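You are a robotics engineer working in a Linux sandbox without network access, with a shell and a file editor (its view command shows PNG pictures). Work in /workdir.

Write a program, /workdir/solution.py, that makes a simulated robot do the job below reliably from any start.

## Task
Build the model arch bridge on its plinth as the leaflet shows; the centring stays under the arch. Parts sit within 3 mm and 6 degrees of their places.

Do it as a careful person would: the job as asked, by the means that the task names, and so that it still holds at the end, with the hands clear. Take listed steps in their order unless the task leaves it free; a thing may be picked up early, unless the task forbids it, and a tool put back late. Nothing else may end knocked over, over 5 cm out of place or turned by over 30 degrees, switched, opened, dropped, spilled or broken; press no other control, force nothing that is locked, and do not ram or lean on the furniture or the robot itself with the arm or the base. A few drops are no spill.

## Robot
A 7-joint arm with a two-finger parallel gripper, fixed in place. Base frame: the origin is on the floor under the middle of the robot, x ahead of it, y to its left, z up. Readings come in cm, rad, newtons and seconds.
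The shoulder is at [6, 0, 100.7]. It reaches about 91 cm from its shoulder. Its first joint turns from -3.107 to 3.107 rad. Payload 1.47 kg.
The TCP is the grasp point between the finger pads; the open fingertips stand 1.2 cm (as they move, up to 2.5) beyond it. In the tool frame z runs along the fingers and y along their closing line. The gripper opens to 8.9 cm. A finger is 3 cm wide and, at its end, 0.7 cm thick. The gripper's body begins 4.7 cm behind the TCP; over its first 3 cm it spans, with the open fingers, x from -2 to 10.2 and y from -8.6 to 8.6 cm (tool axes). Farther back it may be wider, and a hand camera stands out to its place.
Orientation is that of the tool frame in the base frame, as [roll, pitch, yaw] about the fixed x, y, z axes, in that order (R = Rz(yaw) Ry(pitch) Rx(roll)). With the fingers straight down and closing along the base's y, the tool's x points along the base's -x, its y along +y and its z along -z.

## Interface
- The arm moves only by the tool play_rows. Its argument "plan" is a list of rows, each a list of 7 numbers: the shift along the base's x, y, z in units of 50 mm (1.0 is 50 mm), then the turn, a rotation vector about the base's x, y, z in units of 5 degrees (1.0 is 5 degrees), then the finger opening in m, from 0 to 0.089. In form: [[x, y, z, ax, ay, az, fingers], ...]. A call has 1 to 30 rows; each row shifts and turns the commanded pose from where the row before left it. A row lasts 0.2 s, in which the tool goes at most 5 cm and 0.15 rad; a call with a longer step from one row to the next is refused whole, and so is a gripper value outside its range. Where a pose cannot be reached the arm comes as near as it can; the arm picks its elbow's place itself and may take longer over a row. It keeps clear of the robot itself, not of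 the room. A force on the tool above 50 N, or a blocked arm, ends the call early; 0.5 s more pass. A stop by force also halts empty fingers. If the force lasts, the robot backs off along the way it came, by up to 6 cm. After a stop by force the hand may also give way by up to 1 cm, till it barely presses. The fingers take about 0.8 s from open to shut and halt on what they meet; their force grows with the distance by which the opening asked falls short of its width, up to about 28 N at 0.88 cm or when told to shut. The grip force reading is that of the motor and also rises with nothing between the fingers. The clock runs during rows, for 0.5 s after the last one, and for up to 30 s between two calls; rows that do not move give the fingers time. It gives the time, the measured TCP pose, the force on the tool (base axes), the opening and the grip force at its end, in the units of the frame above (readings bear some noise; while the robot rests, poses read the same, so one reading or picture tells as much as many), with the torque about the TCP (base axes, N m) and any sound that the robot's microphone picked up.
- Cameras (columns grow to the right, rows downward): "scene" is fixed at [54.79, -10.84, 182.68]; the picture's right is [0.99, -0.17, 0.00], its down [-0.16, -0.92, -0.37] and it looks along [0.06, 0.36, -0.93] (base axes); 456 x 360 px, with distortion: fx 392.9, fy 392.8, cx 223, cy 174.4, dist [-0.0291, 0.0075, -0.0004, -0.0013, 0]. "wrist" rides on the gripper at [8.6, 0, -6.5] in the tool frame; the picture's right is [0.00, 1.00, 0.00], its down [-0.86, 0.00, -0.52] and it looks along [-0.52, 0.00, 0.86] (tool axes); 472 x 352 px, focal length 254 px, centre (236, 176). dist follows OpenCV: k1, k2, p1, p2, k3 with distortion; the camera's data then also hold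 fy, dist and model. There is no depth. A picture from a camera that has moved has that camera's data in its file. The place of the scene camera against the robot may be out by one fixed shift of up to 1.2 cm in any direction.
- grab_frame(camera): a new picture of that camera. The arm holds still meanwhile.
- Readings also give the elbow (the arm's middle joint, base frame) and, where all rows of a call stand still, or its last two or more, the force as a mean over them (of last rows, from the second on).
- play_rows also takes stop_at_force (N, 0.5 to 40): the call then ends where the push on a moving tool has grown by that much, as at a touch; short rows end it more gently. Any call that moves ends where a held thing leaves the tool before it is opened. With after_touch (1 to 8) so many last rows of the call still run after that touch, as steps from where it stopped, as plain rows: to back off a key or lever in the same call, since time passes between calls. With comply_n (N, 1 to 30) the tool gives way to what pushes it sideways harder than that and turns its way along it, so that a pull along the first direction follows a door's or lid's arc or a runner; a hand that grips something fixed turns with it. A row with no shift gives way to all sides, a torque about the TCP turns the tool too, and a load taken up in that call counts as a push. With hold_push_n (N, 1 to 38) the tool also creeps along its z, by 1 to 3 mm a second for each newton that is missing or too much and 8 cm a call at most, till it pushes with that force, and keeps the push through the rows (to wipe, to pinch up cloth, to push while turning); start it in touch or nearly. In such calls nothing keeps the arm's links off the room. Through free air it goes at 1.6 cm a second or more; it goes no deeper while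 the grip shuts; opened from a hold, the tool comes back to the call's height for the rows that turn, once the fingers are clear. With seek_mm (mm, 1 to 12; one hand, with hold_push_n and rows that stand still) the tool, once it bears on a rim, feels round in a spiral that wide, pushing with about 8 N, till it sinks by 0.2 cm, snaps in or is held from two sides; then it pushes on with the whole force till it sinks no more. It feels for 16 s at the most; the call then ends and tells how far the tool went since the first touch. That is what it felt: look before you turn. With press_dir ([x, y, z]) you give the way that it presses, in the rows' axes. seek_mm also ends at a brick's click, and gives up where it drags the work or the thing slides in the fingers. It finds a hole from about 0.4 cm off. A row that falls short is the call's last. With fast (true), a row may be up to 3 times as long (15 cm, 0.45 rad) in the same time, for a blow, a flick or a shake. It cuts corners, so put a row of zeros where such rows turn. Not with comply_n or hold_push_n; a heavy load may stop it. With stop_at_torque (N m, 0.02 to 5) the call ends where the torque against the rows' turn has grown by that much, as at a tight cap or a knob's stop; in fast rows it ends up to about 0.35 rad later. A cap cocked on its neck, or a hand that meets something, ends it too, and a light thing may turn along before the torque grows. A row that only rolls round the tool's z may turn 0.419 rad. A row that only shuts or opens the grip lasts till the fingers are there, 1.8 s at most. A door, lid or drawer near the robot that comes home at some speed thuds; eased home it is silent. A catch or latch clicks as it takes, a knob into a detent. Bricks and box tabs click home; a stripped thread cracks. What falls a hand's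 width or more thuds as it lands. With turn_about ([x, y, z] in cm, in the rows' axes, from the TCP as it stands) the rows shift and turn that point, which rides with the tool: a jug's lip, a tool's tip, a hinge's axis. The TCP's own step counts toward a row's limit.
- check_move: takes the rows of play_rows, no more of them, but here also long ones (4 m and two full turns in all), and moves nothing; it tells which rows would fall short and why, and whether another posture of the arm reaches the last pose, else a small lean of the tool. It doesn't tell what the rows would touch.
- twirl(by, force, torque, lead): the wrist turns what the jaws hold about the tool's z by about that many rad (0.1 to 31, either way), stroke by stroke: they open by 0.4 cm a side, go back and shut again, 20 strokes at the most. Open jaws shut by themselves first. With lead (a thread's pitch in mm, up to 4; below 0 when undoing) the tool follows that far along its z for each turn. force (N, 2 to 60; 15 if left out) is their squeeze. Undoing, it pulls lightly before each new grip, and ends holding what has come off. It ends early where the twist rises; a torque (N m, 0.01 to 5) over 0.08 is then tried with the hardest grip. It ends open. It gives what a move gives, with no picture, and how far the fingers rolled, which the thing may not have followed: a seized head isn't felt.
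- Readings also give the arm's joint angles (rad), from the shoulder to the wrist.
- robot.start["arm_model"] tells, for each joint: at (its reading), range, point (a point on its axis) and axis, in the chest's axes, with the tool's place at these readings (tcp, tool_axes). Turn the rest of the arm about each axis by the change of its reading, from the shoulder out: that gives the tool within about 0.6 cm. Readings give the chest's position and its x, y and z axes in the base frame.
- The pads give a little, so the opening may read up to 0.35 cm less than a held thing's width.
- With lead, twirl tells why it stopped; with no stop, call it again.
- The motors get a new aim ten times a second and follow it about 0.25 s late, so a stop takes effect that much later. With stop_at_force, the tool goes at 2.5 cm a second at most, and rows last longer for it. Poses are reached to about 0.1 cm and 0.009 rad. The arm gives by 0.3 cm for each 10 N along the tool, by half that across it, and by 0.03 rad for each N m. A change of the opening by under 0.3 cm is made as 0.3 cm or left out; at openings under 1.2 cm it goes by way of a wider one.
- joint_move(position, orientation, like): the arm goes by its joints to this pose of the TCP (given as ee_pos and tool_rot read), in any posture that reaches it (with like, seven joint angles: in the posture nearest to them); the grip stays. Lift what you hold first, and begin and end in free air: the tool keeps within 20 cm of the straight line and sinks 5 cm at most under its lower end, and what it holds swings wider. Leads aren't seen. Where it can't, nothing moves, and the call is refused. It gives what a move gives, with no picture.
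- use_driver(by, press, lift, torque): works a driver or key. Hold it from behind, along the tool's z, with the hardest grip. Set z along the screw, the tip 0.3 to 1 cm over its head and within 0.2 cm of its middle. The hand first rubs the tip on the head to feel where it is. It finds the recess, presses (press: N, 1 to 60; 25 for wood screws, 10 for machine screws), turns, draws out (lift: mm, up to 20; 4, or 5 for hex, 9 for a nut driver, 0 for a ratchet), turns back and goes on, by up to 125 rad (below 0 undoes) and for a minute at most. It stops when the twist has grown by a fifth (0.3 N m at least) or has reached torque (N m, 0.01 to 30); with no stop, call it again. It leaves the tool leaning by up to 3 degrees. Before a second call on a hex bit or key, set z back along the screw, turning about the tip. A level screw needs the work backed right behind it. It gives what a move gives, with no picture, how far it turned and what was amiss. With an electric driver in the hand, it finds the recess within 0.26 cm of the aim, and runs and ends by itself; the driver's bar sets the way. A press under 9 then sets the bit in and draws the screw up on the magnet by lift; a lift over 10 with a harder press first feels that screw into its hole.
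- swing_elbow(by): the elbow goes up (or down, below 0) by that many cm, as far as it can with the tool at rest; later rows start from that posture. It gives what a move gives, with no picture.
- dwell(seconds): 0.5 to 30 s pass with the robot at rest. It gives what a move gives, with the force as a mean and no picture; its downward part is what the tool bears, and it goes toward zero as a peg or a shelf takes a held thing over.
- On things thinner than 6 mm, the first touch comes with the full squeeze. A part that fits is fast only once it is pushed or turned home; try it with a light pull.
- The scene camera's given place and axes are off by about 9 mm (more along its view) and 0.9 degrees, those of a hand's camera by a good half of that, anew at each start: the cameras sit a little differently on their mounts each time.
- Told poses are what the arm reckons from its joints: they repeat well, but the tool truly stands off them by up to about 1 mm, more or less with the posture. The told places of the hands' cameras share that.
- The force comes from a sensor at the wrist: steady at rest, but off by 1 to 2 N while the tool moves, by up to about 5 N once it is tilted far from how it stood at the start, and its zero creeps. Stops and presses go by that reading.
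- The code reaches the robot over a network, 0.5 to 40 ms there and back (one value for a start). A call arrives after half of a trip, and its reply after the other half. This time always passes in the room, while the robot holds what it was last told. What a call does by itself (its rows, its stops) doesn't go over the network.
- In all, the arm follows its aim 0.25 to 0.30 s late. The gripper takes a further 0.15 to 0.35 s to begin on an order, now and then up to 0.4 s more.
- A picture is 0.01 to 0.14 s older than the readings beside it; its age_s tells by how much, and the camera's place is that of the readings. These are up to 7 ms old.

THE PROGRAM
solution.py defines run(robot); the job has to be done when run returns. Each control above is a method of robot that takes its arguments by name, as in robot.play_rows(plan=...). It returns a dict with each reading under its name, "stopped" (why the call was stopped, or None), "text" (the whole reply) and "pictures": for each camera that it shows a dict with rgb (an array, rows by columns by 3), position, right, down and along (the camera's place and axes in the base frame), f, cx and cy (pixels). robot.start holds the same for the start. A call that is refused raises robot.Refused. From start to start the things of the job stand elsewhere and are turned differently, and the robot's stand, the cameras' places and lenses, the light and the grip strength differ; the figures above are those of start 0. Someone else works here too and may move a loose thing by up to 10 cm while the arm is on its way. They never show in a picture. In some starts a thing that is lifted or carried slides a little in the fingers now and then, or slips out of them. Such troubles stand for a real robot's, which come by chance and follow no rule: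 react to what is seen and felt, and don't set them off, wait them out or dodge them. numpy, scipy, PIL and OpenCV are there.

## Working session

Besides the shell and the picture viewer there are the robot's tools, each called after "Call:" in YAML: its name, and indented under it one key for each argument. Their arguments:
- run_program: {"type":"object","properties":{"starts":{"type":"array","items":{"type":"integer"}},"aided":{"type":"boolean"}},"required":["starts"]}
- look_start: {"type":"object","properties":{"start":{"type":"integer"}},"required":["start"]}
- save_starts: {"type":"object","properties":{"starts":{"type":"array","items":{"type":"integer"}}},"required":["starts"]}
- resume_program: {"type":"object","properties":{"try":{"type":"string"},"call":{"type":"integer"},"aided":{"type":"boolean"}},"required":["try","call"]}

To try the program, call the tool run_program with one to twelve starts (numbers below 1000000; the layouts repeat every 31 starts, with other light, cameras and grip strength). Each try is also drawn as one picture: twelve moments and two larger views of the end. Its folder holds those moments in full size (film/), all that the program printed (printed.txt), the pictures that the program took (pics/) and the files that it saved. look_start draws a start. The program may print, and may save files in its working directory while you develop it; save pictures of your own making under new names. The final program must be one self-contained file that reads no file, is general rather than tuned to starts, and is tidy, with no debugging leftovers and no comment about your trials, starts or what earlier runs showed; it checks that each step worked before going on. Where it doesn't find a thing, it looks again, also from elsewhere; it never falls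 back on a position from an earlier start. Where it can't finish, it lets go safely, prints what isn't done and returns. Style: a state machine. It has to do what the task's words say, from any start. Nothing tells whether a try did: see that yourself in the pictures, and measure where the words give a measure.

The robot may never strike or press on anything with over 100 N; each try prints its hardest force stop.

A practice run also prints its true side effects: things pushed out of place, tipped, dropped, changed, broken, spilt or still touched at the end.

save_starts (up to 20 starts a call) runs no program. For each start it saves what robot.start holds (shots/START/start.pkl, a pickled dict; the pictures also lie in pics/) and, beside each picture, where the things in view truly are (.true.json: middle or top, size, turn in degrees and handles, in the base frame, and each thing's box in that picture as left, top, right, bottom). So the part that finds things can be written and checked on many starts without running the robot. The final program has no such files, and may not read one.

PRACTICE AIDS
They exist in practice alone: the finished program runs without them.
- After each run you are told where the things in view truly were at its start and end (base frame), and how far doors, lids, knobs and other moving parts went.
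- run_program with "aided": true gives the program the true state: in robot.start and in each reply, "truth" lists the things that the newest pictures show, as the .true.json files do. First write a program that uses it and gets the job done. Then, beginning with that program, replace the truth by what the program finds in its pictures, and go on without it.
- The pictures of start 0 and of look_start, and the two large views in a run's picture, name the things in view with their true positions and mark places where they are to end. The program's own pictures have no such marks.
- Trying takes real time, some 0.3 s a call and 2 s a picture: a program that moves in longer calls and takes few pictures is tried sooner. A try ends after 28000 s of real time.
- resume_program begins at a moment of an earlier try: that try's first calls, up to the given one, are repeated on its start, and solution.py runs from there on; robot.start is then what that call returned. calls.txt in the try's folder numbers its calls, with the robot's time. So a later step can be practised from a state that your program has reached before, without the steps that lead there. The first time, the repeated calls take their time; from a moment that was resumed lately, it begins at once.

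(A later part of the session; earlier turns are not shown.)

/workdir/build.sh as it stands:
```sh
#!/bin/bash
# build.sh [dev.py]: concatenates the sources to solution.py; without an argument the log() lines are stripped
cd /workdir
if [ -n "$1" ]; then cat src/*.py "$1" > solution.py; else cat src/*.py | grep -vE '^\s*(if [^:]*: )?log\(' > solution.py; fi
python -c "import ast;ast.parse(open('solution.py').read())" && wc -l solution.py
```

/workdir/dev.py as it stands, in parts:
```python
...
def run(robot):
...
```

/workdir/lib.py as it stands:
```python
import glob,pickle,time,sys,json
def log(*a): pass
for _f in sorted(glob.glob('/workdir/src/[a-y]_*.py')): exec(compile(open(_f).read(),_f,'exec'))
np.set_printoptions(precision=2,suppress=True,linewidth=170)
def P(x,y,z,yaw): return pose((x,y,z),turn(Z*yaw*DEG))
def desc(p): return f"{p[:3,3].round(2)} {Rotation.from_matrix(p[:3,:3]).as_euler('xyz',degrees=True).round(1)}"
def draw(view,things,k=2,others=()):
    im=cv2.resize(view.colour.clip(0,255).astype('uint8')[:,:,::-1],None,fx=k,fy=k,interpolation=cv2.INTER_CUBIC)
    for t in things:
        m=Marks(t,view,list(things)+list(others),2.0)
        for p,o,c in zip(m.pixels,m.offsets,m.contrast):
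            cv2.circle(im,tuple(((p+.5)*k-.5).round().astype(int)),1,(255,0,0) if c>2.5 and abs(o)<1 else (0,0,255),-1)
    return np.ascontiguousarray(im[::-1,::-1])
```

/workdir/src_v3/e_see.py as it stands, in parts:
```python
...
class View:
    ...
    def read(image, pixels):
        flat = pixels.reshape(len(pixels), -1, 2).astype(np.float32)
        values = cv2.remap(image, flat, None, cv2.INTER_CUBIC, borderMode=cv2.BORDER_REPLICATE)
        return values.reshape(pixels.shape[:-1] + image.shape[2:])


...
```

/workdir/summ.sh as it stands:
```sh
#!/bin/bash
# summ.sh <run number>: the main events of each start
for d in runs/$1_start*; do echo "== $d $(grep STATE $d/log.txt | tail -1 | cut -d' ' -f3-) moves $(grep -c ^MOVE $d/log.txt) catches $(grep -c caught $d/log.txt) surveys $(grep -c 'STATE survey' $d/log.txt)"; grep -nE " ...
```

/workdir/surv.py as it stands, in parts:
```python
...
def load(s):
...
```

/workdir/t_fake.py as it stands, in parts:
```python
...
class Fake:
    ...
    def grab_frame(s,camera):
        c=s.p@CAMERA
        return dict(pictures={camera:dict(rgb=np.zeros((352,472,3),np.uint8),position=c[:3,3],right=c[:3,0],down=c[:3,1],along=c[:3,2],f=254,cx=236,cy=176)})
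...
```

```bash
cd /workdir && cat src/e_see.py src/f_find.py src/f_parts.py
```

```text
# ---------------------------------------------------------------- measuring in the hand camera's pictures

CAMERA = pose((8.63, 0, -6.49), np.array([[0, 1, 0], [-0.8556, 0, -0.5177], [-0.5177, 0, 0.8556]]).T)
HUE_FIRST = np.float32([[0.5, 0.5, 0.5], [1.8, -1.8, 0], [0.7, 0.7, -1.4]]).T


def fingertip(opening):
    """How far the fingertips stand beyond the TCP; they swing on links."""
    return np.sqrt(5.5 ** 2 - (opening / 2 - 0.9) ** 2) - 3.0


@functools.lru_cache(maxsize=64)
def finger_solids(opening):
    tip, solids = fingertip(opening), []
    for side in (-1, 1):
        for x, (near, far), (back, front) in ((1.5, (0, 0.7), (4.5, 0)), (1.0, (0.5, 1.1), (4.5, 0.5)),
                                              (1.7, (0.3, 2.2), (6.5, 3.9)), (1.1, (0.5, 4.4), (9.5, 5.6))):
            solids.append(box((-x, x), (side * (opening / 2 + near), side * (opening / 2 + far)),
                              (tip - back, tip - front)))
    return solids


class Mount:
    """How the hand camera truly sits, as a correction to its told pose, and how well that is known."""

    def __init__(self):
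        self.correction = np.eye(4)
        self.certainty = np.diag(1 / np.repeat([0.5, 0.015], 3) ** 2)


class View:
    """One picture of the hand camera."""

    def __init__(self, picture, opening, mount):
        axes = np.array([picture["right"], picture["down"], picture["along"]], float).T
        self.told, self.mount = pose(picture["position"], turn(turn_vector(axes))), mount
        self.tool = self.told @ inverse(CAMERA)
        self.slack = np.zeros(6)
        self.focal, self.centre = picture["f"], np.array([picture["cx"] - 0.5, picture["cy"] - 0.5])
        self.colour = cv2.GaussianBlur(np.asarray(picture["rgb"], np.float32), (0, 0), 0.7)
        self.size = np.array(self.colour.shape[1::-1])
        self.slope_x, self.slope_y = cv2.Scharr(self.colour, -1, 1, 0) / 32, cv2.Scharr(self.colour, -1, 0, 1) / 32
        self.redness = np.log((self.colour[..., 0] + 8) / (self.colour[..., 1] + 8))
        self.fingers = Thing(plain("fingers", *finger_solids(opening)), self.tool)

    def edge_distances(self):
        """How far each pixel lies from an edge of each of eight directions, and lastly from any strong edge."""
        gx, gy = self.slope_x @ HUE_FIRST, self.slope_y @ HUE_FIRST
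        xx, xy, yy = (cv2.GaussianBlur(np.sum(a * b, 2), (0, 0), 0.8) for a, b in ((gx, gx), (gx, gy), (gy, gy)))
        angle, strength = np.arctan2(2 * xy, xx - yy) / 2, np.sqrt(np.hypot(xx - yy, 2 * xy))
        slopes = [(20 * strength * part).astype(np.int16) for part in (np.cos(angle), np.sin(angle))]
        maps = np.full((8,) + angle.shape, 99, np.float32)
        for least, handicap in ((3, 2.0), (7, 0.0)):
            edges = cv2.Canny(*slopes, 20 * least, 30 * least, L2gradient=True) > 0
            for k in range(8):
                along = edges & (np.abs(np.cos(angle - k * np.pi / 8)) < 0.3)
                maps[k] = np.minimum(maps[k], cv2.distanceTransform(np.uint8(~along), cv2.DIST_L2, 3) + handicap)
        return np.concatenate([maps, [cv2.distanceTransform(np.uint8(~edges), cv2.DIST_L2, 3)]])

    def uncovered(self, things):
        """A mask of the pixels that neither the fingers nor the things cover."""
        mask = np.zeros(self.redness.shape, np.uint8)
        mask[3:-3, 3:-3] = 1
        for thing in [self.fingers] + list(things):
            for solid in thing.shape.solids:
                outline = cv2.convexHull(self.project(apply(thing.at, solid.corners))[0].round().astype(np.int32))
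                cv2.fillConvexPoly(mask, outline, 0)
        return cv2.erode(mask, np.ones((5, 5), np.uint8))

    @property
    def camera(self):
        return nudged(self.told @ self.mount.correction, self.slack)

    @property
    def hand(self):
        """The tool's pose as the things in the picture place it."""
        return self.camera @ inverse(CAMERA @ self.mount.correction)

    def project(self, points):
        """Pixels and depths."""
        local = apply(inverse(self.camera), points)
        return local[..., :2] / np.maximum(local[..., 2:], 0.5) * self.focal + self.centre, local[..., 2]

    def shows(self, points, others=(), redness=None):
        """Whether the points lie in the picture, hidden neither by the fingers nor by the other things.

        Points of the given colour also show where they border on a part of another colour.
        """
        pixels, depths = self.project(points)
        eye = self.camera[:3, 3]
        shown = (depths > 3) & np.all((pixels > 4) & (pixels < self.size - 5), axis=-1)
        shown[shown] = ~self.fingers.hides(eye, points[shown], 0.15)
        for other in others:
            seam = redness is not None and other.shape in KIT and other.shape.redness != redness
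            shown[shown] = ~other.hides(eye, points[shown], -0.12 if seam else 0.05)
        return shown

    @staticmethod
    def read(image, pixels):
        flat = pixels.reshape(len(pixels), -1, 2).astype(np.float32)
        values = cv2.remap(image, flat, None, cv2.INTER_CUBIC, borderMode=cv2.BORDER_REPLICATE)
        return values.reshape(pixels.shape[:-1] + image.shape[2:])


class Marks:
    """Points on the edges of a thing that one view should show, each matched with the nearest edge that it does."""

    def __init__(self, thing, view, others, reach):
        shape, eye = thing.shape, view.camera[:3, 3]
        scale = view.focal / norm(thing.middle - eye)
        local, along, edge = shape.samples(5 / scale)
        points = apply(thing.at, local)
        towards = unit(apply(inverse(thing.at), eye) - local)
        wide_a = np.sum(shape.normal_a[edge] * towards, 1) * shape.width_a[edge] * scale
        wide_b = np.sum(shape.normal_b[edge] * towards, 1) * shape.width_b[edge] * scale
        sliver = ((wide_a > 0) & (wide_a < 2.5)) | ((wide_b > 0) & (wide_b < 2.5))
        pixels = view.project(points)[0]
        tangents = view.project(points + 0.01 * along @ thing.at[:3, :3].T)[0] - pixels
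        keep = (np.maximum(wide_a, wide_b) > 0) & ~(sliver & (np.minimum(wide_a, wide_b) > 0))
        keep &= (norm(tangents) > 0.003 * scale) & ~thing.hides(eye, points, -0.03)
        keep[keep] = view.shows(points[keep], [other for other in others if other is not thing], shape.redness)
        self.thing, self.view, self.local, self.pixels = thing, view, local[keep], pixels[keep]
        self.shares = (np.where(np.minimum(wide_a, wide_b) <= 0, 1, 0.5) * shape.weights[edge])[keep]
        tangents = unit(tangents[keep])
        self.normals = tangents[:, ::-1] * [1, -1]
        self.offsets, self.contrast = self.search(tangents, reach) if keep.any() else (np.zeros(0), np.zeros(0))
        self.weights = np.clip((self.contrast - 1.5) / 8, 0, 1) * np.where(sliver[keep], 0.3, 1)

    def search(self, tangents, reach):
        """How far along its normal each point finds an edge of the right direction, and that edge's contrast."""
        step = 0.5 if reach < 5 else 1.0
        offsets = np.arange(-reach - step, reach + 1.5 * step, step)
        grid = (self.pixels[:, None, None] + offsets[:, None, None] * self.normals[:, None, None]
                + np.array([-2.0, 0, 2.0])[:, None] * tangents[:, None, None])
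        gx, gy = View.read(self.view.slope_x, grid).mean(2), View.read(self.view.slope_y, grid).mean(2)
        across = norm(gx * self.normals[:, None, :1] + gy * self.normals[:, None, 1:])
        along = norm(gx * tangents[:, None, :1] + gy * tangents[:, None, 1:])
        before, peak, after = across[:, :-2], across[:, 1:-1], across[:, 2:]
        contrast = np.maximum(peak - 1.5 * along[:, 1:-1], 0) * (peak >= before) * (peak > after)
        rows = np.arange(len(peak))
        best = np.argmax(np.minimum(contrast, 25) * np.exp(-0.7 * (offsets[1:-1] / reach) ** 2), 1)
        before, peak, after = before[rows, best], peak[rows, best], after[rows, best]
        fine = np.clip(0.5 * (before - after) / np.minimum(before - 2 * peak + after, -1e-6), -0.5, 0.5)
        return offsets[1:-1][best] + step * fine, contrast[rows, best]

    def linearised(self):
        """The misses in pixels, and how they grow as the thing or the camera is nudged."""
        camera, points = self.view.camera, apply(self.thing.at, self.local)
        pixels, depths = self.view.project(points)
        slant = np.sum(self.normals * (pixels - self.view.centre), 1)
        rate = np.c_[self.normals * self.view.focal, -slant] / depths[:, None] @ camera[:3, :3].T
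        misses = np.sum((pixels - self.pixels) * self.normals, 1) - self.offsets
        return (misses, np.c_[rate, np.cross(points - self.thing.at[:3, 3], rate)],
                -np.c_[rate, np.cross(points - camera[:3, 3], rate)])


EDGE_NOISE = 0.7              # pixels, allowing for neighbouring marks that err alike
ARM_NOISE = np.repeat([0.04, 0.0015], 3)
FIXED = (1e-5, 1e-6)


def fit(things, views, others=(), reaches=(5, 3, 2, 1.5), spread=(2.0, 0.5), axes=np.eye(3), slack=None,
        calibrate=False):
    """Moves the things till their edges lie on those in the views.

    `spread` is how far (cm, rad) each is expected to be from where it starts, along and about `axes`.  With
    `slack` the single views may be out by that much, and with `calibrate` the camera's mount is fitted too.
    """
    mount, count = views[0].mount, 6 * len(things)
    first, first_mount, first_slack = [t.at for t in things], mount.correction, [view.slack for view in views]
    scaled = block_diag(axes, axes) / np.repeat(spread, 6 // len(spread))
    prior = block_diag(*[scaled @ scaled.T] * len(things), mount.certainty if calibrate else 1e12 * np.eye(6),
                       *[1e12 * np.eye(6) if slack is None else np.diag(slack ** -2.0)] * len(views))
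    for reach in reaches:
        marks = [(i, k, Marks(thing, view, list(things) + list(others), reach))
                 for i, thing in enumerate(things) for k, view in enumerate(views)]
        for softness in (reach, reach / 2, max(reach / 4, 0.4)):
            drift = np.concatenate([difference(a, thing.at) for a, thing in zip(first, things)]
                                   + [difference(np.eye(4), inverse(first_mount) @ mount.correction)]
                                   + [view.slack - a for a, view in zip(first_slack, views)])
            matrix, pull = prior.copy(), -prior @ drift
            for i, k, m in marks:
                misses, by_thing, by_camera = m.linearised()
                by_mount = (by_camera.reshape(-1, 2, 3) @ m.view.camera[:3, :3]).reshape(-1, 6)
                rates = np.c_[by_thing, by_mount, by_camera]
                weights = m.weights / (1 + (misses / softness) ** 2) / EDGE_NOISE ** 2
                at = np.r_[6 * i:6 * i + 6, count:count + 6, count + 6 + 6 * k:count + 12 + 6 * k]
                matrix[np.ix_(at, at)] += rates.T @ (rates * weights[:, None])
                pull[at] -= rates.T @ (weights * misses)
            steps = np.linalg.solve(matrix, pull).reshape(-1, 6)
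            for thing, step in zip(things, steps):
                thing.at = nudged(thing.at, step)
            if calibrate:
                mount.correction = mount.correction @ nudged(np.eye(4), steps[len(things)])
            for view, step in zip(views, steps[len(things) + 1:]):
                view.slack = view.slack + step


def agreement(thing, views, others=()):
    """The share of the thing's edges and colour that the views bear out, and how many marks that rests on."""
    found = total = count = 0.0
    core, coloured = apply(thing.at, thing.shape.core), [1.0]
    for view in views:
        shown = core[view.shows(core, [other for other in others if other is not thing])]
        columns, rows = view.project(shown)[0].round().astype(int).T
        coloured.extend(within(view.redness[rows, columns], thing.shape.redness))
        marks = Marks(thing, view, others, 2.0)
        found += marks.shares @ (np.clip((marks.contrast - 1) / 2.5, 0, 1) * np.exp(-(marks.offsets / 1.2) ** 2))
        total, count = total + marks.shares.sum(), count + len(marks.shares)
    return found / max(total, 1.0) * min(np.mean(coloured) + 0.1, 1.0), count


# ---------------------------------------------------------------- finding the board

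def board_template():
    """Points in the site frame, with the weight that green and that blue has at each."""
    rows = []
    for x in np.arange(-37.5, 38, 3):
        for y in np.arange(-20.5, 15, 2.9):
            on_board = BOARD_X[0] < x < BOARD_X[1] and BOARD_Y[0] < y < BOARD_Y[1]
            if abs(x) < 15 and abs(y) < 4.5:
                rows.append((x, y, RAIL, -1.5, 0))
            elif not (abs(x) < 17 and -16 < y < 6):
                rows.append((x, y, 0, 1 if on_board else -1, 0))
    for x in np.arange(-8.25, 9, 1.5):
        for y in (-5.8, -4.2, -3.0, -1.5, 1.5, 3.0, 4.2, 5.8):
            water = abs(x) < WATER_X and WATER_Y[0] < abs(y) < WATER_Y[1]
            rows.append((x, y, RAIL, 0, 3 if water else -1.5))
    return np.array(rows)


def guess_site(pictures, shoulder):
    """Where the green board with the blue river on its plinth fits the pictures best, and how well (0 to 1)."""
    template, random = board_template(), np.random.default_rng(0)
    cameras, seeds = [], []
    for picture in pictures:
        lens = np.array([[picture["f"], 0, picture["cx"]], [0, picture["f"], picture["cy"]], [0, 0, 1]])
        image = cv2.undistort(np.asarray(picture["rgb"]), lens, np.array(picture.get("dist", np.zeros(5)), float))
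        red, green, blue = np.log(cv2.GaussianBlur(image.astype(np.float32), (0, 0), 1) + 12).transpose(2, 0, 1)
        is_blue = np.clip((blue - red - 0.15) / 0.1, 0, 1) * np.clip((blue - green + 0.1) / 0.1, 0, 1)
        is_green = np.clip((green - red - 0.03) / 0.1, 0, 1) * np.clip((green - blue) / 0.05, 0, 1) * (1 - is_blue)
        maps = cv2.GaussianBlur(np.dstack([is_green, is_blue]), (0, 0), 1.5)
        maps[[0, -1]] = maps[:, [0, -1]] = 0
        matrix = lens @ np.array([picture["right"], picture["down"], picture["along"]])
        cameras.append((maps, matrix, np.asarray(picture["position"])))
        chance = (is_green + 10 * is_blue + 1e-6).ravel().astype(float)
        rows, columns = np.divmod(random.choice(len(chance), 6000, p=chance / chance.sum()), image.shape[1])
        rays = np.c_[columns, rows, np.ones(len(rows))] @ np.linalg.inv(matrix).T
        drop = shoulder[2] + random.uniform(-40, 0, len(rays)) - picture["position"][2]
        places = picture["position"] + rays * (drop / np.minimum(rays[:, 2], -1e-3))[:, None]
        away = np.arctan2(places[:, 1] - shoulder[1], places[:, 0] - shoulder[0])
        seeds.append(np.c_[places, away - np.pi / 2 + random.uniform(-1.2, 1.2, len(rays))])
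    guesses = np.vstack(seeds)
    guesses = guesses[norm(guesses[:, :3] - shoulder) < 110]
    if not len(guesses):
        return np.eye(4), 0.0
    for spread in 4 * 0.75 ** np.arange(14):
        points = template[:, :3] @ about_z(guesses[:, 3]).transpose(0, 2, 1) + guesses[:, None, :3]
        scores = np.zeros(len(guesses))
        for maps, matrix, eye in cameras:
            pixels = (points - eye) @ matrix.T
            at = np.clip(pixels[..., :2] / np.maximum(pixels[..., 2:], 1), 0, np.array(maps.shape[1::-1]) - 1)
            scores += np.sum(maps[at[..., 1].astype(int), at[..., 0].astype(int)] * template[:, 3:], axis=(1, 2))
        best = guesses[np.argsort(-scores)[:60]]
        parents = np.repeat(best, 30, 0)
        noise = random.normal(size=(len(parents), 5)) * spread
        guesses = np.vstack([best, parents + noise[:, :4] * [0.6, 0.6, 0.3, 0.025]
                             + noise[:, 4:] * np.c_[unit(parents[:, :3] - cameras[-1][2]), np.zeros(len(parents))]])
    full = np.maximum(template[:, 3:], 0).sum() * len(cameras)
    return pose(best[0, :3], about_z(best[0, 3])), scores.max() / full



# ---------------------------------------------------------------- finding the parts

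SURE = 0.64                   # the agreement from which a part counts as seen
LIKELY = 0.55                 # the same, at a place where it is expected


def same_place(a, b, tolerance=0.3):
    """Whether two things of one shape take up the same room."""
    ours, theirs = apply(a.at, a.shape.corners), apply(b.at, b.shape.corners)
    return norm(ours[:, None] - theirs).min(1).max() < tolerance


class Ground:
    """A map of the heights on which a part may lie, in the site frame."""
    CORNER, CELLS, STEP = np.array([-56.0, -26.0]), np.array([448, 240]), 0.25

    def __init__(self, site, things):
        grid = self.CORNER + self.STEP * (np.moveaxis(np.indices(self.CELLS), 0, -1) + 0.5)
        self.heights = np.full(self.CELLS, -99.0)
        for thing in things:
            at = inverse(site) @ thing.at
            for solid in thing.shape.solids:
                corners = apply(at, solid.corners)[:, :2]
                under = np.all(within(grid, (corners.min(0), corners.max(0))), axis=-1)
                normals = solid.normals @ at[:3, :3].T
                rise = np.where(np.abs(normals[:, 2]) < 1e-6, 1e-6, normals[:, 2])
                cuts = -(grid[under] @ normals[:, :2].T + solid.offsets - normals @ at[:3, 3]) / rise
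                top, bottom = cuts[:, rise > 0].min(1), cuts[:, rise < 0].max(1)
                self.heights[under] = np.maximum(self.heights[under], np.where(top > bottom, top, -99))
        self.heights = cv2.erode(self.heights, np.ones((3, 3), np.uint8))

    def height(self, points):
        cells = np.clip(((points[..., :2] - self.CORNER) / self.STEP).astype(int), 0, self.CELLS - 1)
        return self.heights[cells[..., 0], cells[..., 1]]

    def lay(self, shape, middles, rotations):
        """The poses at which the shape, with its middle over these places, comes to bear."""
        local = np.vstack([shape.corners, shape.samples(shape.radius / 2)[0]]) - shape.middle
        points = local @ rotations.transpose(0, 2, 1)
        points[..., :2] += middles[:, None, :2]
        places = np.c_[middles[:, :2], np.max(self.height(points) - points[..., 2], axis=1)]
        return poses(places - rotations @ shape.middle, rotations)


def likeness(shape, guesses, views, masks, blur):
    """For each guessed pose, how well edges (to within `blur` cm) and colour in the views bear it out."""
    local, along, edge = shape.samples(0.5)
    shares = np.cumsum(shape.weights[edge])
    pick = np.searchsorted(shares, (np.arange(count := min(int(12 * shape.radius), 60)) + 0.5) / count * shares[-1])
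    local, along, edge = np.float32(local[pick]), np.float32(along[pick]), edge[pick]
    points = np.vstack([local, np.float32(shape.core)])
    found, total, coloured, shown = np.zeros((4, len(guesses)))
    for view, mask in zip(views, masks):
        pixels, depths = view.project(guesses[:, :3, 3] + guesses[:, :3, :3] @ shape.middle)
        rows = np.flatnonzero((depths > shape.radius) & np.all(within(pixels, (0, view.size)), axis=1))
        seen = np.float32(inverse(view.camera) @ guesses[rows])
        x, y, z = ((seen[:, k, :3] @ points.T) + seen[:, k, 3:] for k in range(3))
        x, y = x / z, y / z
        at = (np.clip(y * view.focal + view.centre[1] + 0.5, 0, view.size[1] - 1).astype(np.int32) * view.size[0]
              + np.clip(x * view.focal + view.centre[0] + 0.5, 0, view.size[0] - 1).astype(np.int32))
        n, free = len(local), mask.ravel()[at]
        coloured[rows] += np.sum(free[:, n:] * within(view.redness.ravel()[at[:, n:]], shape.redness), 1)
        shown[rows] += free[:, n:].sum(1)
        eyes = -np.einsum("nij,ni->nj", seen[:, :3, :3], seen[:, :3, 3])
        a, b = (eyes @ np.float32(m[edge].T) > np.sum(m[edge] * local, 1) for m in (shape.normal_a, shape.normal_b))
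        weights = free[:, :n] * ((a | b) - np.float32(0.5) * (a & b))
        dx, dy, dz = (seen[:, k, :3] @ along.T for k in range(3))
        way = (np.arctan2(dy - y[:, :n] * dz, dx - x[:, :n] * dz) * (8 / np.pi) + 8.5).astype(np.int32) % 8
        gaps = view.edge_distances.ravel()[way * mask.size + at[:, :n]] * z[:, :n] / (view.focal * blur)
        found[rows] += np.sum(weights / (1 + gaps * gaps), 1)
        total[rows] += weights.sum(1)
    return found / (total + 0.25 * len(local)) * (coloured / (shown + 1)) ** 2


def leaders(scores, groups, each):
    """The indices of the best `each` of every group, the best first."""
    order = np.lexsort((-scores, groups))
    order = order[np.arange(len(order)) - np.searchsorted(groups[order], groups[order]) < each]
    return order[np.argsort(-scores[order])]


def guess_poses(shape, views, masks, site, ground, places, random):
    """Likely poses of the shape with its middle near the places, by a search that narrows round the best."""
    rests = shape.resting_turns()
    rests = np.concatenate([rests, [np.eye(3)] * 3])

    def fresh(around, spread, count):
        leans = random.normal(size=(count, 3)) * random.choice([0, 0, 0.3], size=(count, 1))
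        turns = turn(leans) @ about_z(random.uniform(0, 2 * np.pi, count)) @ random.choice(rests, count)
        return random.choice(around, count) + spread * random.normal(size=(count, 3)), turns

    middles, rotations = fresh(places, 0.3, int(np.clip(len(places) * 4 * shape.radius, 4000, 25000)))
    for step, kept in enumerate((400, 300, 250, 200, 150, 120, 100, 80, 60, 60)):
        blur = 0.45 * shape.radius ** 0.4 * 0.85 ** step
        guesses = site @ ground.lay(shape, middles, rotations)
        scores = np.concatenate([likeness(shape, guesses[k:k + 2000], views, masks, blur)
                                 for k in range(0, len(guesses), 2000)])
        facing = np.argmax(np.c_[rotations[:, 2], -rotations[:, 2]], 1)
        groups = np.c_[np.round(middles[:, :2] / 3), facing, np.abs(rotations[:, 0, :2]).argmax(1)] @ [1e4, 100, 2, 1]
        best, winners = leaders(scores, groups, 3)[:kept], guesses[leaders(scores, groups, 1)[:16]]
        parents = np.repeat(best, 8)
        noise = random.normal(size=(len(parents), 6)) * blur * random.uniform(0.2, 1, (len(parents), 1))
        noise[:, 3:5] *= random.integers(2, size=(len(parents), 1))
        noise[:, 3:] *= 1.3 / shape.radius
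        new_middles, new_rotations = fresh(middles[best[:kept // 4]], shape.radius / 6, 5000 if step < 3 else 1)
        middles = np.vstack([middles[best], middles[parents] + noise[:, :3], new_middles])
        rotations = np.vstack([rotations[best], turn(noise[:, 3:]) @ rotations[parents], new_rotations])
    return winners


def overlap(a, b):
    """How deep either thing's edges lie inside the other."""
    return -min(one.distance(apply(other.at, np.vstack([other.shape.samples(0.8)[0], other.shape.core]))).min()
                for one, other in ((a, b), (b, a)))


def find_parts(shape, count, views, site, fixtures, known, region, hints=(), seed=0):
    """Up to `count` things of that shape, other than the known ones, in the region (x, y) or at the hinted poses."""
    ground, masks = Ground(site, fixtures + known), [view.uncovered(known) for view in views]
    places = np.array([(x, y, 0.0) for x in np.arange(*region[0]) for y in np.arange(*region[1])])
    places[:, 2] = ground.height(places) + (0.5 if shape is ROADWAY else 1.3)
    votes = np.zeros((2, len(places)))
    for view, mask in zip(views, masks):
        pixels, depths = view.project(apply(site, places))
        columns, rows = np.clip(pixels, 0, view.size - 1).astype(int).T
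        near_edge = view.edge_distances[-1, rows, columns] * depths / view.focal < 2.4
        votes += mask[rows, columns] * [within(view.redness[rows, columns], shape.redness) & near_edge, depths > 0]
    off_leaflet = LEAFLET.solids[0].distance(places * [1, 1, 0]) > 1
    places = places[(votes[0] > 0.7 * votes[1]) & (votes[1] > 1) & off_leaflet]
    guesses = guess_poses(shape, views, masks, site, ground, places, np.random.default_rng(seed)) if len(places) else []
    rivals, found = [], []
    for guess, least in [(hint, LIKELY) for hint in hints] + [(guess, SURE) for guess in guesses]:
        thing = Thing(shape, guess)
        showing = [view for view in views if view.shows(apply(guess, shape.core), known).mean() > 0.4]
        if len(showing) > 1 and not any(same_place(thing, rival, 0.15) for _, rival in rivals):
            fit([thing], showing, known, reaches=(3, 2, 1.5), spread=(0.5, 0.2))
            score = agreement(thing, showing, known)[0]
            if score > least:
                rivals.append((score, thing))
    log("rivals", shape.name, len(places), [round(r[0], 2) for r in sorted(rivals, key=lambda r: -r[0])][:8])
    for _, thing in sorted(rivals, key=lambda rival: -rival[0]):
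        if len(found) < count and all(overlap(thing, other) < 0.4 for other in fixtures + known + found):
            found.append(thing)
    return found


def guess_plinth(old, views):
    """Likely poses of the plinth round its old one."""
    x, y, yaw = np.mgrid[-12:12.1:0.8, -12:12.1:0.8, -40:41:4].reshape(3, -1)
    guesses, masks = old @ poses(np.c_[x, y, 0 * x], about_z(yaw * DEG)), [view.uncovered([]) for view in views]
    return list(guesses[np.argsort(-likeness(PLINTH, guesses, views, masks, 0.5))[:5]])
```

```bash
cd /workdir && ./summ.sh 015 12; grep -n "STATE\|TROUBLE\|MOVE" runs/015_start1/log.txt | sed -n 1,60p | cut -c1-200; cat mk_exp6.py | head -30
```

```text
== runs/015_start1 1896.000 [real 3509 cpu 568 call 871] moves 34 catches 0 surveys 1
166:   call 127 joint_move the held thing left the tool; the commanded pose is now the  None []
168:TROUBLE the arm was stopped (the held thing left the tool; the commanded pose is now the measured one)
814:TROUBLE a part is no longer where it was
1348:    if o.get('time_s',0)>1900: raise RuntimeError('dev time cap')
1350:RuntimeError: dev time cap
1351:JUDGE worst 283.5
== runs/015_start19 672.400 [real 1544 cpu 142 call 386] moves 10 catches 1 surveys 1
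517:JUDGE worst 1.6
== runs/015_start76 1890.000 [real 3447 cpu 484 call 916] moves 38 catches 0 surveys 1
162:   call 128 joint_move the held thing left the tool; the commanded pose is now the  None []
164:TROUBLE the arm was stopped (the held thing left the tool; the commanded pose is now the measured one)
432:   call 293 joint_move the held thing left the tool; the commanded pose is now the  None []
434:TROUBLE the arm was stopped (the held thing left the tool; the commanded pose is now the measured one)
1411:    if o.get('time_s',0)>1900: raise RuntimeError('dev time cap')
1413:RuntimeError: dev time cap
1414:JUDGE worst 258.4
== runs/015_start79 589.000 [real 1300 cpu 128 call 346] moves 9 catches 0 surveys 1
465:JUDGE worst 2.1
== runs/015_start84 725.900 [real 1573 cpu 141 call 414] moves 11 catches 0 surveys 1
547:JUDGE worst 2.1
== runs/015_start85 633.300 [real 1437 cpu 135 call 367] moves 9 catches 1 surveys 1
496:JUDGE worst 1.5
== runs/015_start86 744.700 [real 1629 cpu 141 call 444] moves 11 catches 4 surveys 1
369:TROUBLE a part is no longer where it was
587:JUDGE worst 1.3
== runs/015_start87 653.000 [real 1528 cpu 148 call 381] moves 10 catches 1 surveys 1
412:TROUBLE a part is no longer where it was
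519:JUDGE worst 1.1
== runs/015_start89 660.800 [real 1479 cpu 150 call 374] moves 10 catches 0 surveys 1
61:   call 49 joint_move the held thing left the tool; the commanded pose is now the  None []
63:TROUBLE the arm was stopped (the held thing left the tool; the commanded pose is now the measured one)
517:JUDGE worst 2.1
== runs/015_start90 714.100 [real 1508 cpu 150 call 408] moves 11 catches 0 surveys 1
108:   call 89 joint_move the held thing left the tool; the commanded pose is now the  None []
110:TROUBLE the arm was stopped (the held thing left the tool; the commanded pose is now the measured one)
302:   call 232 joint_move the held thing left the tool; the commanded pose is now the  None ['heard: thud']
304:TROUBLE the arm was stopped (the held thing left the tool; the commanded pose is now the measured one)
560:JUDGE worst 1.1
== runs/015_start91 786.600 [real 1687 cpu 188 call 436] moves 12 catches 0 surveys 1
107:TROUBLE the pier isn't seen in the fingers
263:   call 203 joint_move the held thing left the tool; the commanded pose is now the  None ['heard: thud']
265:TROUBLE the arm was stopped (the held thing left the tool; the commanded pose is now the measured one)
587:JUDGE worst 1.1
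== runs/015_start92 589.800 [real 1385 cpu 135 call 341] moves 9 catches 0 surveys 1
462:JUDGE worst 1.8
1:STATE locate 0.000 [real 0 cpu 1 call 0]
10:STATE survey 27.500 [real 39 cpu 6 call 18]
40:STATE choose 58.200 [real 299 cpu 46 call 36]
42:MOVE pier mid[-20.44   7.22   5.33] rpy[0.5 0.2 0.4] err[0.16 0.15 0.32] -> left pier kind 18 open 6.2 | z[-0.    0.01 -1.  ] x[-1. -0.  0.] tcp[-19.8   7.2   9.5] | z[-0. -0. -1.] x[ 1. -0. -0.] t
43:STATE approach 58.200 [real 353 cpu 58 call 36]
55:STATE take 101.000 [real 404 cpu 59 call 44]
59:STATE line_up 105.200 [real 413 cpu 59 call 48]
70:STATE lower 115.700 [real 436 cpu 59 call 56]
78:STATE release 133.000 [real 474 cpu 59 call 66]
79:STATE inspect 136.900 [real 480 cpu 59 call 68]
91:STATE choose 142.800 [real 489 cpu 60 call 74]
93:MOVE pier mid[26.36  7.44  5.39] rpy[-0.1 -0.4 19.6] err[0.24 0.05 0.24] -> right pier kind 18 open 6.2 | z[ 0.01 -0.   -1.  ] x[-0.9 -0.3 -0. ] tcp[26.9  7.6  7.1] | z[ 0.  0. -1.] x[-1.  0. -0.] 
94:STATE approach 142.800 [real 500 cpu 66 call 74]
107:STATE take 165.600 [real 529 cpu 67 call 83]
111:STATE line_up 169.700 [real 540 cpu 67 call 87]
122:STATE lower 178.400 [real 559 cpu 67 call 95]
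130:STATE release 194.300 [real 596 cpu 68 call 105]
131:STATE inspect 198.400 [real 603 cpu 68 call 107]
143:STATE choose 208.400 [real 621 cpu 69 call 114]
145:MOVE centring mid[-25.68  -3.11   3.14] rpy[ -0.2   0.  168.9] err[0.14 0.21 0.19] -> centring kind 54 open 6.2 | z[ 0.  0. -1.] x[-1.   0.2 -0. ] tcp[-25.7  -3.1   4.9] | z[ 0.  0. -1.] x[ 1. -0.
146:STATE approach 208.400 [real 631 cpu 75 call 114]
159:STATE take 229.600 [real 664 cpu 76 call 122]
163:STATE line_up 233.700 [real 675 cpu 76 call 126]
168:TROUBLE the arm was stopped (the held thing left the tool; the commanded pose is now the measured one)
169:STATE recover 235.800 [real 680 cpu 77 call 127]
170:STATE inspect 239.400 [real 685 cpu 77 call 129]
192:STATE choose 266.700 [real 731 cpu 83 call 147]
196:MOVE centring mid[-24.68   3.04   2.19] rpy[ 90.2   0.1 171.2] err[0.09 0.11 0.27] -> centring mid[-26.   -3.    2.2] rpy[90. -0. 90.] err[-5.95  1.43  0.25] kind 118 open 8.1 | z[ 0. -0. -1.] x[-
197:STATE approach 266.700 [real 746 cpu 97 call 147]
207:STATE take 297.700 [real 787 cpu 97 call 155]
211:STATE put_aside 301.800 [real 798 cpu 97 call 159]
214:STATE release 308.500 [real 814 cpu 97 call 161]
215:STATE inspect 312.600 [real 820 cpu 97 call 163]
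226:STATE choose 321.400 [real 834 cpu 98 call 170]
230:MOVE centring mid[-25.99  -3.03   2.21] rpy[90.7 -0.1 89.8] err[0.12 0.12 0.26] -> centring mid[-26.   -3.    2.2] rpy[  90.   -0. -120.] err[0.15 0.13 0.25] kind 118 open 8.1 | z[-0.01  0.   -1. 
231:STATE approach 321.400 [real 848 cpu 112 call 170]
242:STATE take 348.300 [real 883 cpu 112 call 178]
246:STATE put_aside 352.400 [real 893 cpu 112 call 182]
250:STATE release 361.800 [real 912 cpu 113 call 185]
251:STATE inspect 365.900 [real 919 cpu 113 call 187]
263:STATE choose 379.000 [real 940 cpu 114 call 195]
267:MOVE centring mid[-25.95  -2.94   2.16] rpy[  89.7   -0.1 -119.8] err[0.11 0.08 0.22] -> centring mid[-26.   -3.    2.2] rpy[  90.   -0. -150.] err[0.05 0.13 0.25] kind 154 open 8.1 | z[-0.01  0. 
268:STATE approach 379.000 [real 956 cpu 128 call 195]
279:STATE take 406.100 [real 990 cpu 128 call 203]
283:STATE put_aside 410.200 [real 999 cpu 128 call 207]
286:STATE release 416.500 [real 1011 cpu 128 call 209]
287:STATE inspect 420.400 [real 1016 cpu 128 call 211]
298:STATE choose 428.600 [real 1029 cpu 129 call 218]
302:MOVE centring mid[-26.    -2.99   2.18] rpy[  89.8   -0.4 -149.5] err[0.06 0.13 0.23] -> centring mid[-26.   -3.    2.2] rpy[ 90.  -0. -90.] err[0.05 0.13 0.25] kind 154 open 8.1 | z[-0.01 -0.   -
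303:STATE approach 428.600 [real 1051 cpu 143 call 218]
313:STATE take 455.700 [real 1082 cpu 144 call 226]
317:STATE put_aside 459.800 [real 1090 cpu 144 call 230]
320:STATE release 466.100 [real 1104 cpu 144 call 232]
321:STATE inspect 470.000 [real 1110 cpu 144 call 234]
332:STATE choose 479.100 [real 1125 cpu 145 call 241]
336:MOVE centring mid[-25.95  -3.01   2.16] rpy[ 89.6   0.2 -90. ] err[0.14 0.08 0.21] -> centring mid[-22.    1.    2.2] rpy[ 90.   0. 120.] err[ 4.15 -3.88  0.26] kind 118 open 8.1 | z[-0.01  0.   -
337:STATE approach 479.100 [real 1143 cpu 158 call 241]
347:STATE take 509.900 [real 1187 cpu 159 call 249]
351:STATE put_aside 514.000 [real 1198 cpu 159 call 253]
355:STATE release 523.000 [real 1220 cpu 160 call 256]
# builds exp6.py: resumes run 013 start 1 after the pick and probes joint_move refusals
from lib import *
import base64
r=pickle.load(open('runs/013_start1/rec.pkl','rb')); x=r['rec'][41]
st=dict(site=x['site'].tolist(),plinth=x['plinth'].tolist(),parts=[(n,a.tolist()) for n,a in x['parts']],held=(x['held'][0],x['held'][1].tolist()),
        model={k:np.array(v).tolist() for k,v in r['start']['arm_model'].items()},chest=list(map(float,r['start']['chest position'])))
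open('exp6.py','w').write('ST='+repr(st)+'''
np.set_printoptions(precision=2,suppress=True,linewidth=200)
def log(*a): pass
def run(robot):
    robot.start['arm_model']=ST['model']; robot.start['chest position']=ST['chest']
    job=Job(robot); b=job.bench; arm=job.arm; N={s.name:s for s in KIT}
    b.site=np.array(ST['site']); b.plinth.at=np.array(ST['plinth']); b.parts=[Thing(N[n],np.array(a)) for n,a in ST['parts']]
    arm.held=Thing(N[ST['held'][0]],np.array(ST['held'][1])); arm.opening=3.1
    slot=SLOTS[4]; K=arm.kinematics
    target=min((b.plinth.at@w for w in slot.ways),key=lambda t:(inverse(b.site)@t@inverse(arm.held.at))[0,0])
    hover=shifted(target,5*Z); posture=K.best(target@inverse(arm.held.at),arm.joints)[0][0]
    beside=shifted(hover@inverse(arm.held.at),-4.5*b.plinth.at[:3,1])
    print('joints',arm.joints,'posture',posture)
    real=robot.joint_move; last={}
    class R:
        Refused=robot.Refused
        def joint_move(s,**kw):
            last.update(kw); print('jm from',arm.joints,'to',np.array(kw['like']),np.array(kw['position']))
            o=real(**kw); print('   got',np.array(o['joint angles'])); return o
        def __getattr__(s,k): return getattr(robot,k)
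    arm.robot=R()
    try: arm.travel(beside,b.obstacles(),posture); print('no refusal'); return
    except NoWay as e: print(e)
    q0=arm.joints; q1=np.array(last['like'])
```

```bash
cd /workdir && python - <<'E'
import pickle,numpy as np
r=pickle.load(open('runs/015_start1/rec.pkl','rb'))
model={k:np.array(v).tolist() for k,v in r['start']['arm_model'].items()}
s=open('dev.py').read()
if '_MODEL' not in s:
    s=s.replace("def run(robot):\n","_MODEL="+repr(model)+"\ndef run(robot):\n    if 'arm_model' not in robot.start: robot.start['arm_model']=_MODEL\n    if 'scene' not in robot.start.get('pictures',{}):\n        o=robot.grab_frame(camera='scene'); robot.start['pictures']=o['pictures']; robot.start['truth']=o.get('truth')\n")
    open('dev.py','w').write(s)
E
./build.sh dev.py; sed -n 125,133p runs/015_start1/calls.txt | cut -c1-200; sed -n 126,134p runs/015_start76/calls.txt | cut -c1-200
```

```text
2051 solution.py
125 233.7 s dwell
126 233.7 s grab_frame
127 235.8 s joint_move
128 236.8 s dwell
129 239.4 s play_rows
130 241.5 s joint_move
131 243.0 s joint_move
132 244.0 s joint_move
133 245.0 s dwell
126 234.1 s grab_frame
127 235.4 s joint_move
128 237.1 s joint_move
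129 238.1 s dwell
130 239.4 s play_rows
131 241.2 s joint_move
132 242.2 s dwell
133 242.2 s grab_frame
134 243.7 s joint_move
```

Call:
resume_program:
  try: "015_start1"
  call: 133
  aided: true

```text
start 1: the program ran to its end; ended at 1453 s after 703 calls; force stops 0; side effects: centring on the floor; picture: runs/016_start1/film.png
truly, at the start (base frame, cm): bridge pier middle [68.3, 19.9, 86.8], turned -90.0 degrees; bridge pier middle [68.4, -26.8, 86.8], turned -70.0 degrees; arch centring middle [58.0, 25.1, 84.7], turned -101.0 degrees; arch stone middle [45.5, 28.0, 82.9], turned -17.0 degrees; arch stone middle [50.2, 17.3, 82.9], turned -12.0 degrees; arch stone middle [55.8, -33.9, 82.9], turned 0.0 degrees; arch stone middle [62.1, -35.9, 82.3], turned 178.0 degrees; keystone middle [57.5, -21.2, 83.1], turned -74.0 degrees; roadway middle [48.0, -0.5, 82.4], turned -89.0 degrees; model board middle [58.0, -0.5, 80.7], turned -90.0 degrees; bridge plinth middle [61.0, -0.5, 82.3], turned -90.0 degrees
truly, at the end (base frame, cm): bridge pier middle [61.1, 9.6, 88.0], turned 90.0 degrees; bridge pier middle [61.1, -10.5, 88.0], turned -91.0 degrees; arch centring middle [45.9, -9.0, 3.2], turned -131.0 degrees; arch stone middle [45.5, 28.0, 82.9], turned -17.0 degrees; arch stone middle [50.2, 17.3, 82.9], turned -12.0 degrees; arch stone middle [55.8, -33.9, 82.9], turned 0.0 degrees; arch stone middle [62.1, -35.9, 82.3], turned 178.0 degrees; keystone middle [57.5, -21.2, 83.1], turned -74.0 degrees; roadway middle [48.0, -0.5, 82.4], turned -89.0 degrees; bridge plinth middle [61.1, -0.4, 82.3], turned -90.0 degrees; bridge leaflet middle [83.0, -0.5, 93.3], turned -90.0 degrees; model board middle [58.0, -0.5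, 80.7], turned -90.0 degrees; staple strip middle [96.0, -34.0, 80.3], turned 90.0 degrees; booklet middle [80.0, -46.0, 80.3], turned -97.0 degrees; booklet middle [80.0, -46.0, 80.1], turned -86.0 degrees
truly, parts that move: label printer print key slides from 0 (shut) to 3 (open) mm: -0 at the start, -0 to -0 on the way, -0 at the end
approach: a part is no longer where it was
approach: a part is no longer where it was
approach: a part is no longer where it was
approach: a part is no longer where it was
take: the fingers haven't closed properly on the centring
Not found: centring
Not done: centring, left lower stone, right lower stone, left upper stone, right upper stone, keystone, roadway
```

```bash
cd /workdir && grep -nE "STATE|TROUBLE|MOVE|best spot|gap|width|call |refit centring|found centring|part centring|held" runs/016_start1/log.txt | cut -c1-260 | head -150
```

```text
1:STATE locate 245.000 [real 357 cpu 1 call 0]
10:STATE survey 274.300 [real 398 cpu 5 call 18]
27:found centring mid[-24.71   2.94   2.22] rpy[ 90.2  -0.4 171.8] err[0.18 0.13 0.25]
40:STATE choose 303.800 [real 461 cpu 32 call 36]
42:best spot 8.153 2.138 166 48
43:MOVE centring mid[-24.71   2.94   2.22] rpy[ 90.2  -0.4 171.8] err[0.18 0.13 0.25] -> centring mid[ 27.   -18.32   2.3 ] rpy[ 45.   0. 180.] err[-21.37 -51.47   0.17] kind 154 open 8.1 | z[-0.01 -0.   -1.  ] x[ 1.  -0.1 -0. ] tcp[-24.7   2.9   4.2] | z[ 0. 
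44:STATE approach 303.800 [real 466 cpu 37 call 36]
46:  refit centring 0.947 [-0.031 -0.075  0.036 -0.005  0.002  0.002]
48:  part centring mid[-24.64   2.92   2.25] rpy[ 90.2  -0.2 171.9] err[0.15 0.06 0.28] 0.947
50:  refit centring 0.890 [-0.004 -0.001 -0.037  0.001 -0.     0.001]
51:  part centring mid[-24.65   2.91   2.21] rpy[ 90.2  -0.2 171.9] err[0.15 0.06 0.24] 0.890
52:STATE take 350.600 [real 517 cpu 37 call 44]
53:  width 6.360 27.800 [-0.5  0.   0.3]
55:  held [0.92, 0.87, 0.85, 0.48, 0.43, 0.63, 0.22, 0.85, 0.37, 0.49, 0.29, 0.42] [-0.065 -0.067 -0.019 -0.001 -0.004 -0.001]
56:STATE put_aside 354.700 [real 527 cpu 38 call 48]
59:  gap 0.285
60:STATE release 367.400 [real 553 cpu 38 call 54]
61:   call 56 play_rows  None ['heard: thud']
62:STATE inspect 371.500 [real 562 cpu 38 call 56]
73:  refit centring 0.094 [-0.046 -0.725 -0.299 -0.125 -0.036 -0.05 ]
85:STATE survey 393.500 [real 597 cpu 45 call 72]
223:found centring mid[ -7.67 -16.7    4.78] rpy[ 88.1  50.2 -92.9] err[-1.27 16.4  83.18]
224:STATE choose 617.100 [real 921 cpu 79 call 206]
226:MOVE centring mid[ -7.67 -16.7    4.78] rpy[ 88.1  50.2 -92.9] err[-1.27 16.4  83.18] -> centring kind 53 open 6.2 | z[ 0.98 -0.14 -0.15] x[-0.2 -0.6 -0.8] tcp[ -9.2 -14.1   7.8] | z[ 0.17 -0.   -0.98] x[1.  0.  0.2] tcp[-4.   0.   6.1]
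227:STATE approach 617.100 [real 924 cpu 83 call 206]
232:  refit centring 0.121 [ 0.308 -0.376 -0.315  0.049  0.073  0.072]
233:TROUBLE a part is no longer where it was
234:STATE recover 633.100 [real 942 cpu 83 call 213]
235:STATE inspect 640.200 [real 951 cpu 83 call 215]
263:STATE survey 666.200 [real 986 cpu 88 call 233]
331:found centring mid[-10.64 -16.87   5.21] rpy[ 96.5  57.5 -83.3] err[-1.43 19.36 83.61]
332:STATE choose 771.200 [real 1129 cpu 103 call 299]
334:MOVE centring mid[-10.64 -16.87   5.21] rpy[ 96.5  57.5 -83.3] err[-1.43 19.36 83.61] -> centring kind 16 open 6.2 | z[ 0.96 -0.16 -0.23] x[0.3 0.5 0.8] tcp[-13.6 -14.4   9.1] | z[ 0.34  0.   -0.94] x[-0.9 -0.  -0.3] tcp[-4.8  0.   7. ]
335:STATE approach 771.200 [real 1133 cpu 107 call 299]
340:  refit centring 0.312 [ 0.191  0.043 -0.172  0.014 -0.056 -0.007]
341:TROUBLE a part is no longer where it was
342:STATE recover 788.800 [real 1151 cpu 108 call 305]
343:STATE survey 793.200 [real 1156 cpu 108 call 307]
412:found centring mid[ -9.18 -16.59   5.54] rpy[ 78.8 -56.9 103. ] err[-1.16 17.9  83.94]
413:STATE choose 899.600 [real 1308 cpu 124 call 374]
415:MOVE centring mid[ -9.18 -16.59   5.54] rpy[ 78.8 -56.9 103. ] err[-1.16 17.9  83.94] -> centring kind 20 open 6.2 | z[-0.89 -0.24 -0.39] x[ 0.5 -0.5 -0.8] tcp[ -6.6 -15.9   6.7] | z[ 0.34  0.   -0.94] x[0.9 0.  0.3] tcp[-1.   0.   7.1]
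416:STATE approach 899.600 [real 1312 cpu 128 call 374]
421:  refit centring 0.063 [ 0.184  0.027 -0.146 -0.033  0.004 -0.052]
422:TROUBLE a part is no longer where it was
423:STATE recover 916.500 [real 1330 cpu 129 call 379]
424:STATE inspect 921.600 [real 1336 cpu 129 call 381]
446:STATE survey 941.700 [real 1368 cpu 133 call 396]
514:found centring mid[ -9.72 -16.67   5.56] rpy[ 91.6 -57.4  89.3] err[-1.24 18.44 83.96]
515:STATE choose 1046.200 [real 1514 cpu 147 call 462]
517:MOVE centring mid[ -9.72 -16.67   5.56] rpy[ 91.6 -57.4  89.3] err[-1.24 18.44 83.96] -> centring kind 21 open 6.2 | z[-0.87 -0.28 -0.41] x[ 0.5 -0.5 -0.7] tcp[ -6.3 -16.    6.6] | z[-0.5  -0.   -0.87] x[-0.9 -0.   0.5] tcp[ 1.2 -0.   7.7]
518:STATE approach 1046.200 [real 1518 cpu 151 call 462]
523:  refit centring 0.087 [-0.008  0.001  0.008 -0.001  0.003 -0.001]
524:TROUBLE a part is no longer where it was
525:STATE recover 1061.900 [real 1538 cpu 151 call 468]
526:STATE inspect 1066.800 [real 1545 cpu 151 call 470]
548:STATE survey 1086.100 [real 1577 cpu 155 call 485]
616:found centring mid[-10.26 -16.72   5.4 ] rpy[ 98.5 -57.   81. ] err[-1.28 18.98 83.8 ]
617:STATE choose 1190.700 [real 1727 cpu 171 call 551]
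619:MOVE centring mid[-10.26 -16.72   5.4 ] rpy[ 98.5 -57.   81. ] err[-1.28 18.98 83.8 ] -> centring kind 56 open 6.2 | z[-0.97 -0.15 -0.21] x[-0.3  0.5  0.8] tcp[ -7.2 -14.2   9.2] | z[-0.34 -0.   -0.94] x[ 0.9  0.  -0.3] tcp[4.8 0.  7. ]
620:STATE approach 1190.700 [real 1731 cpu 174 call 551]
626:  refit centring 0.193 [ 0.003 -0.003  0.008 -0.068  0.017  0.037]
627:  part centring mid[-10.38 -16.51   5.64] rpy[ 96.5 -57.2  83.6] err[-1.07 19.1  84.04] 0.250
631:  refit centring 0.220 [ 0.173 -0.087 -0.085 -0.016 -0.052  0.009]
632:  part centring mid[-10.34 -16.38   5.63] rpy[ 97.3 -58.8  84. ] err[-0.94 19.06 84.03] 0.202
633:STATE take 1212.300 [real 1758 cpu 175 call 560]
634:  width 3.080 0.000 [1.  0.3 0.3]
635:TROUBLE the fingers haven't closed properly on the centring
636:STATE recover 1213.700 [real 1760 cpu 175 call 561]
637:STATE survey 1222.500 [real 1771 cpu 175 call 563]
669:  refit centring 0.180 [-0.148  0.328  0.043  0.038 -0.02   0.072]
777:STATE give_up 1445.100 [real 2098 cpu 214 call 697]
```

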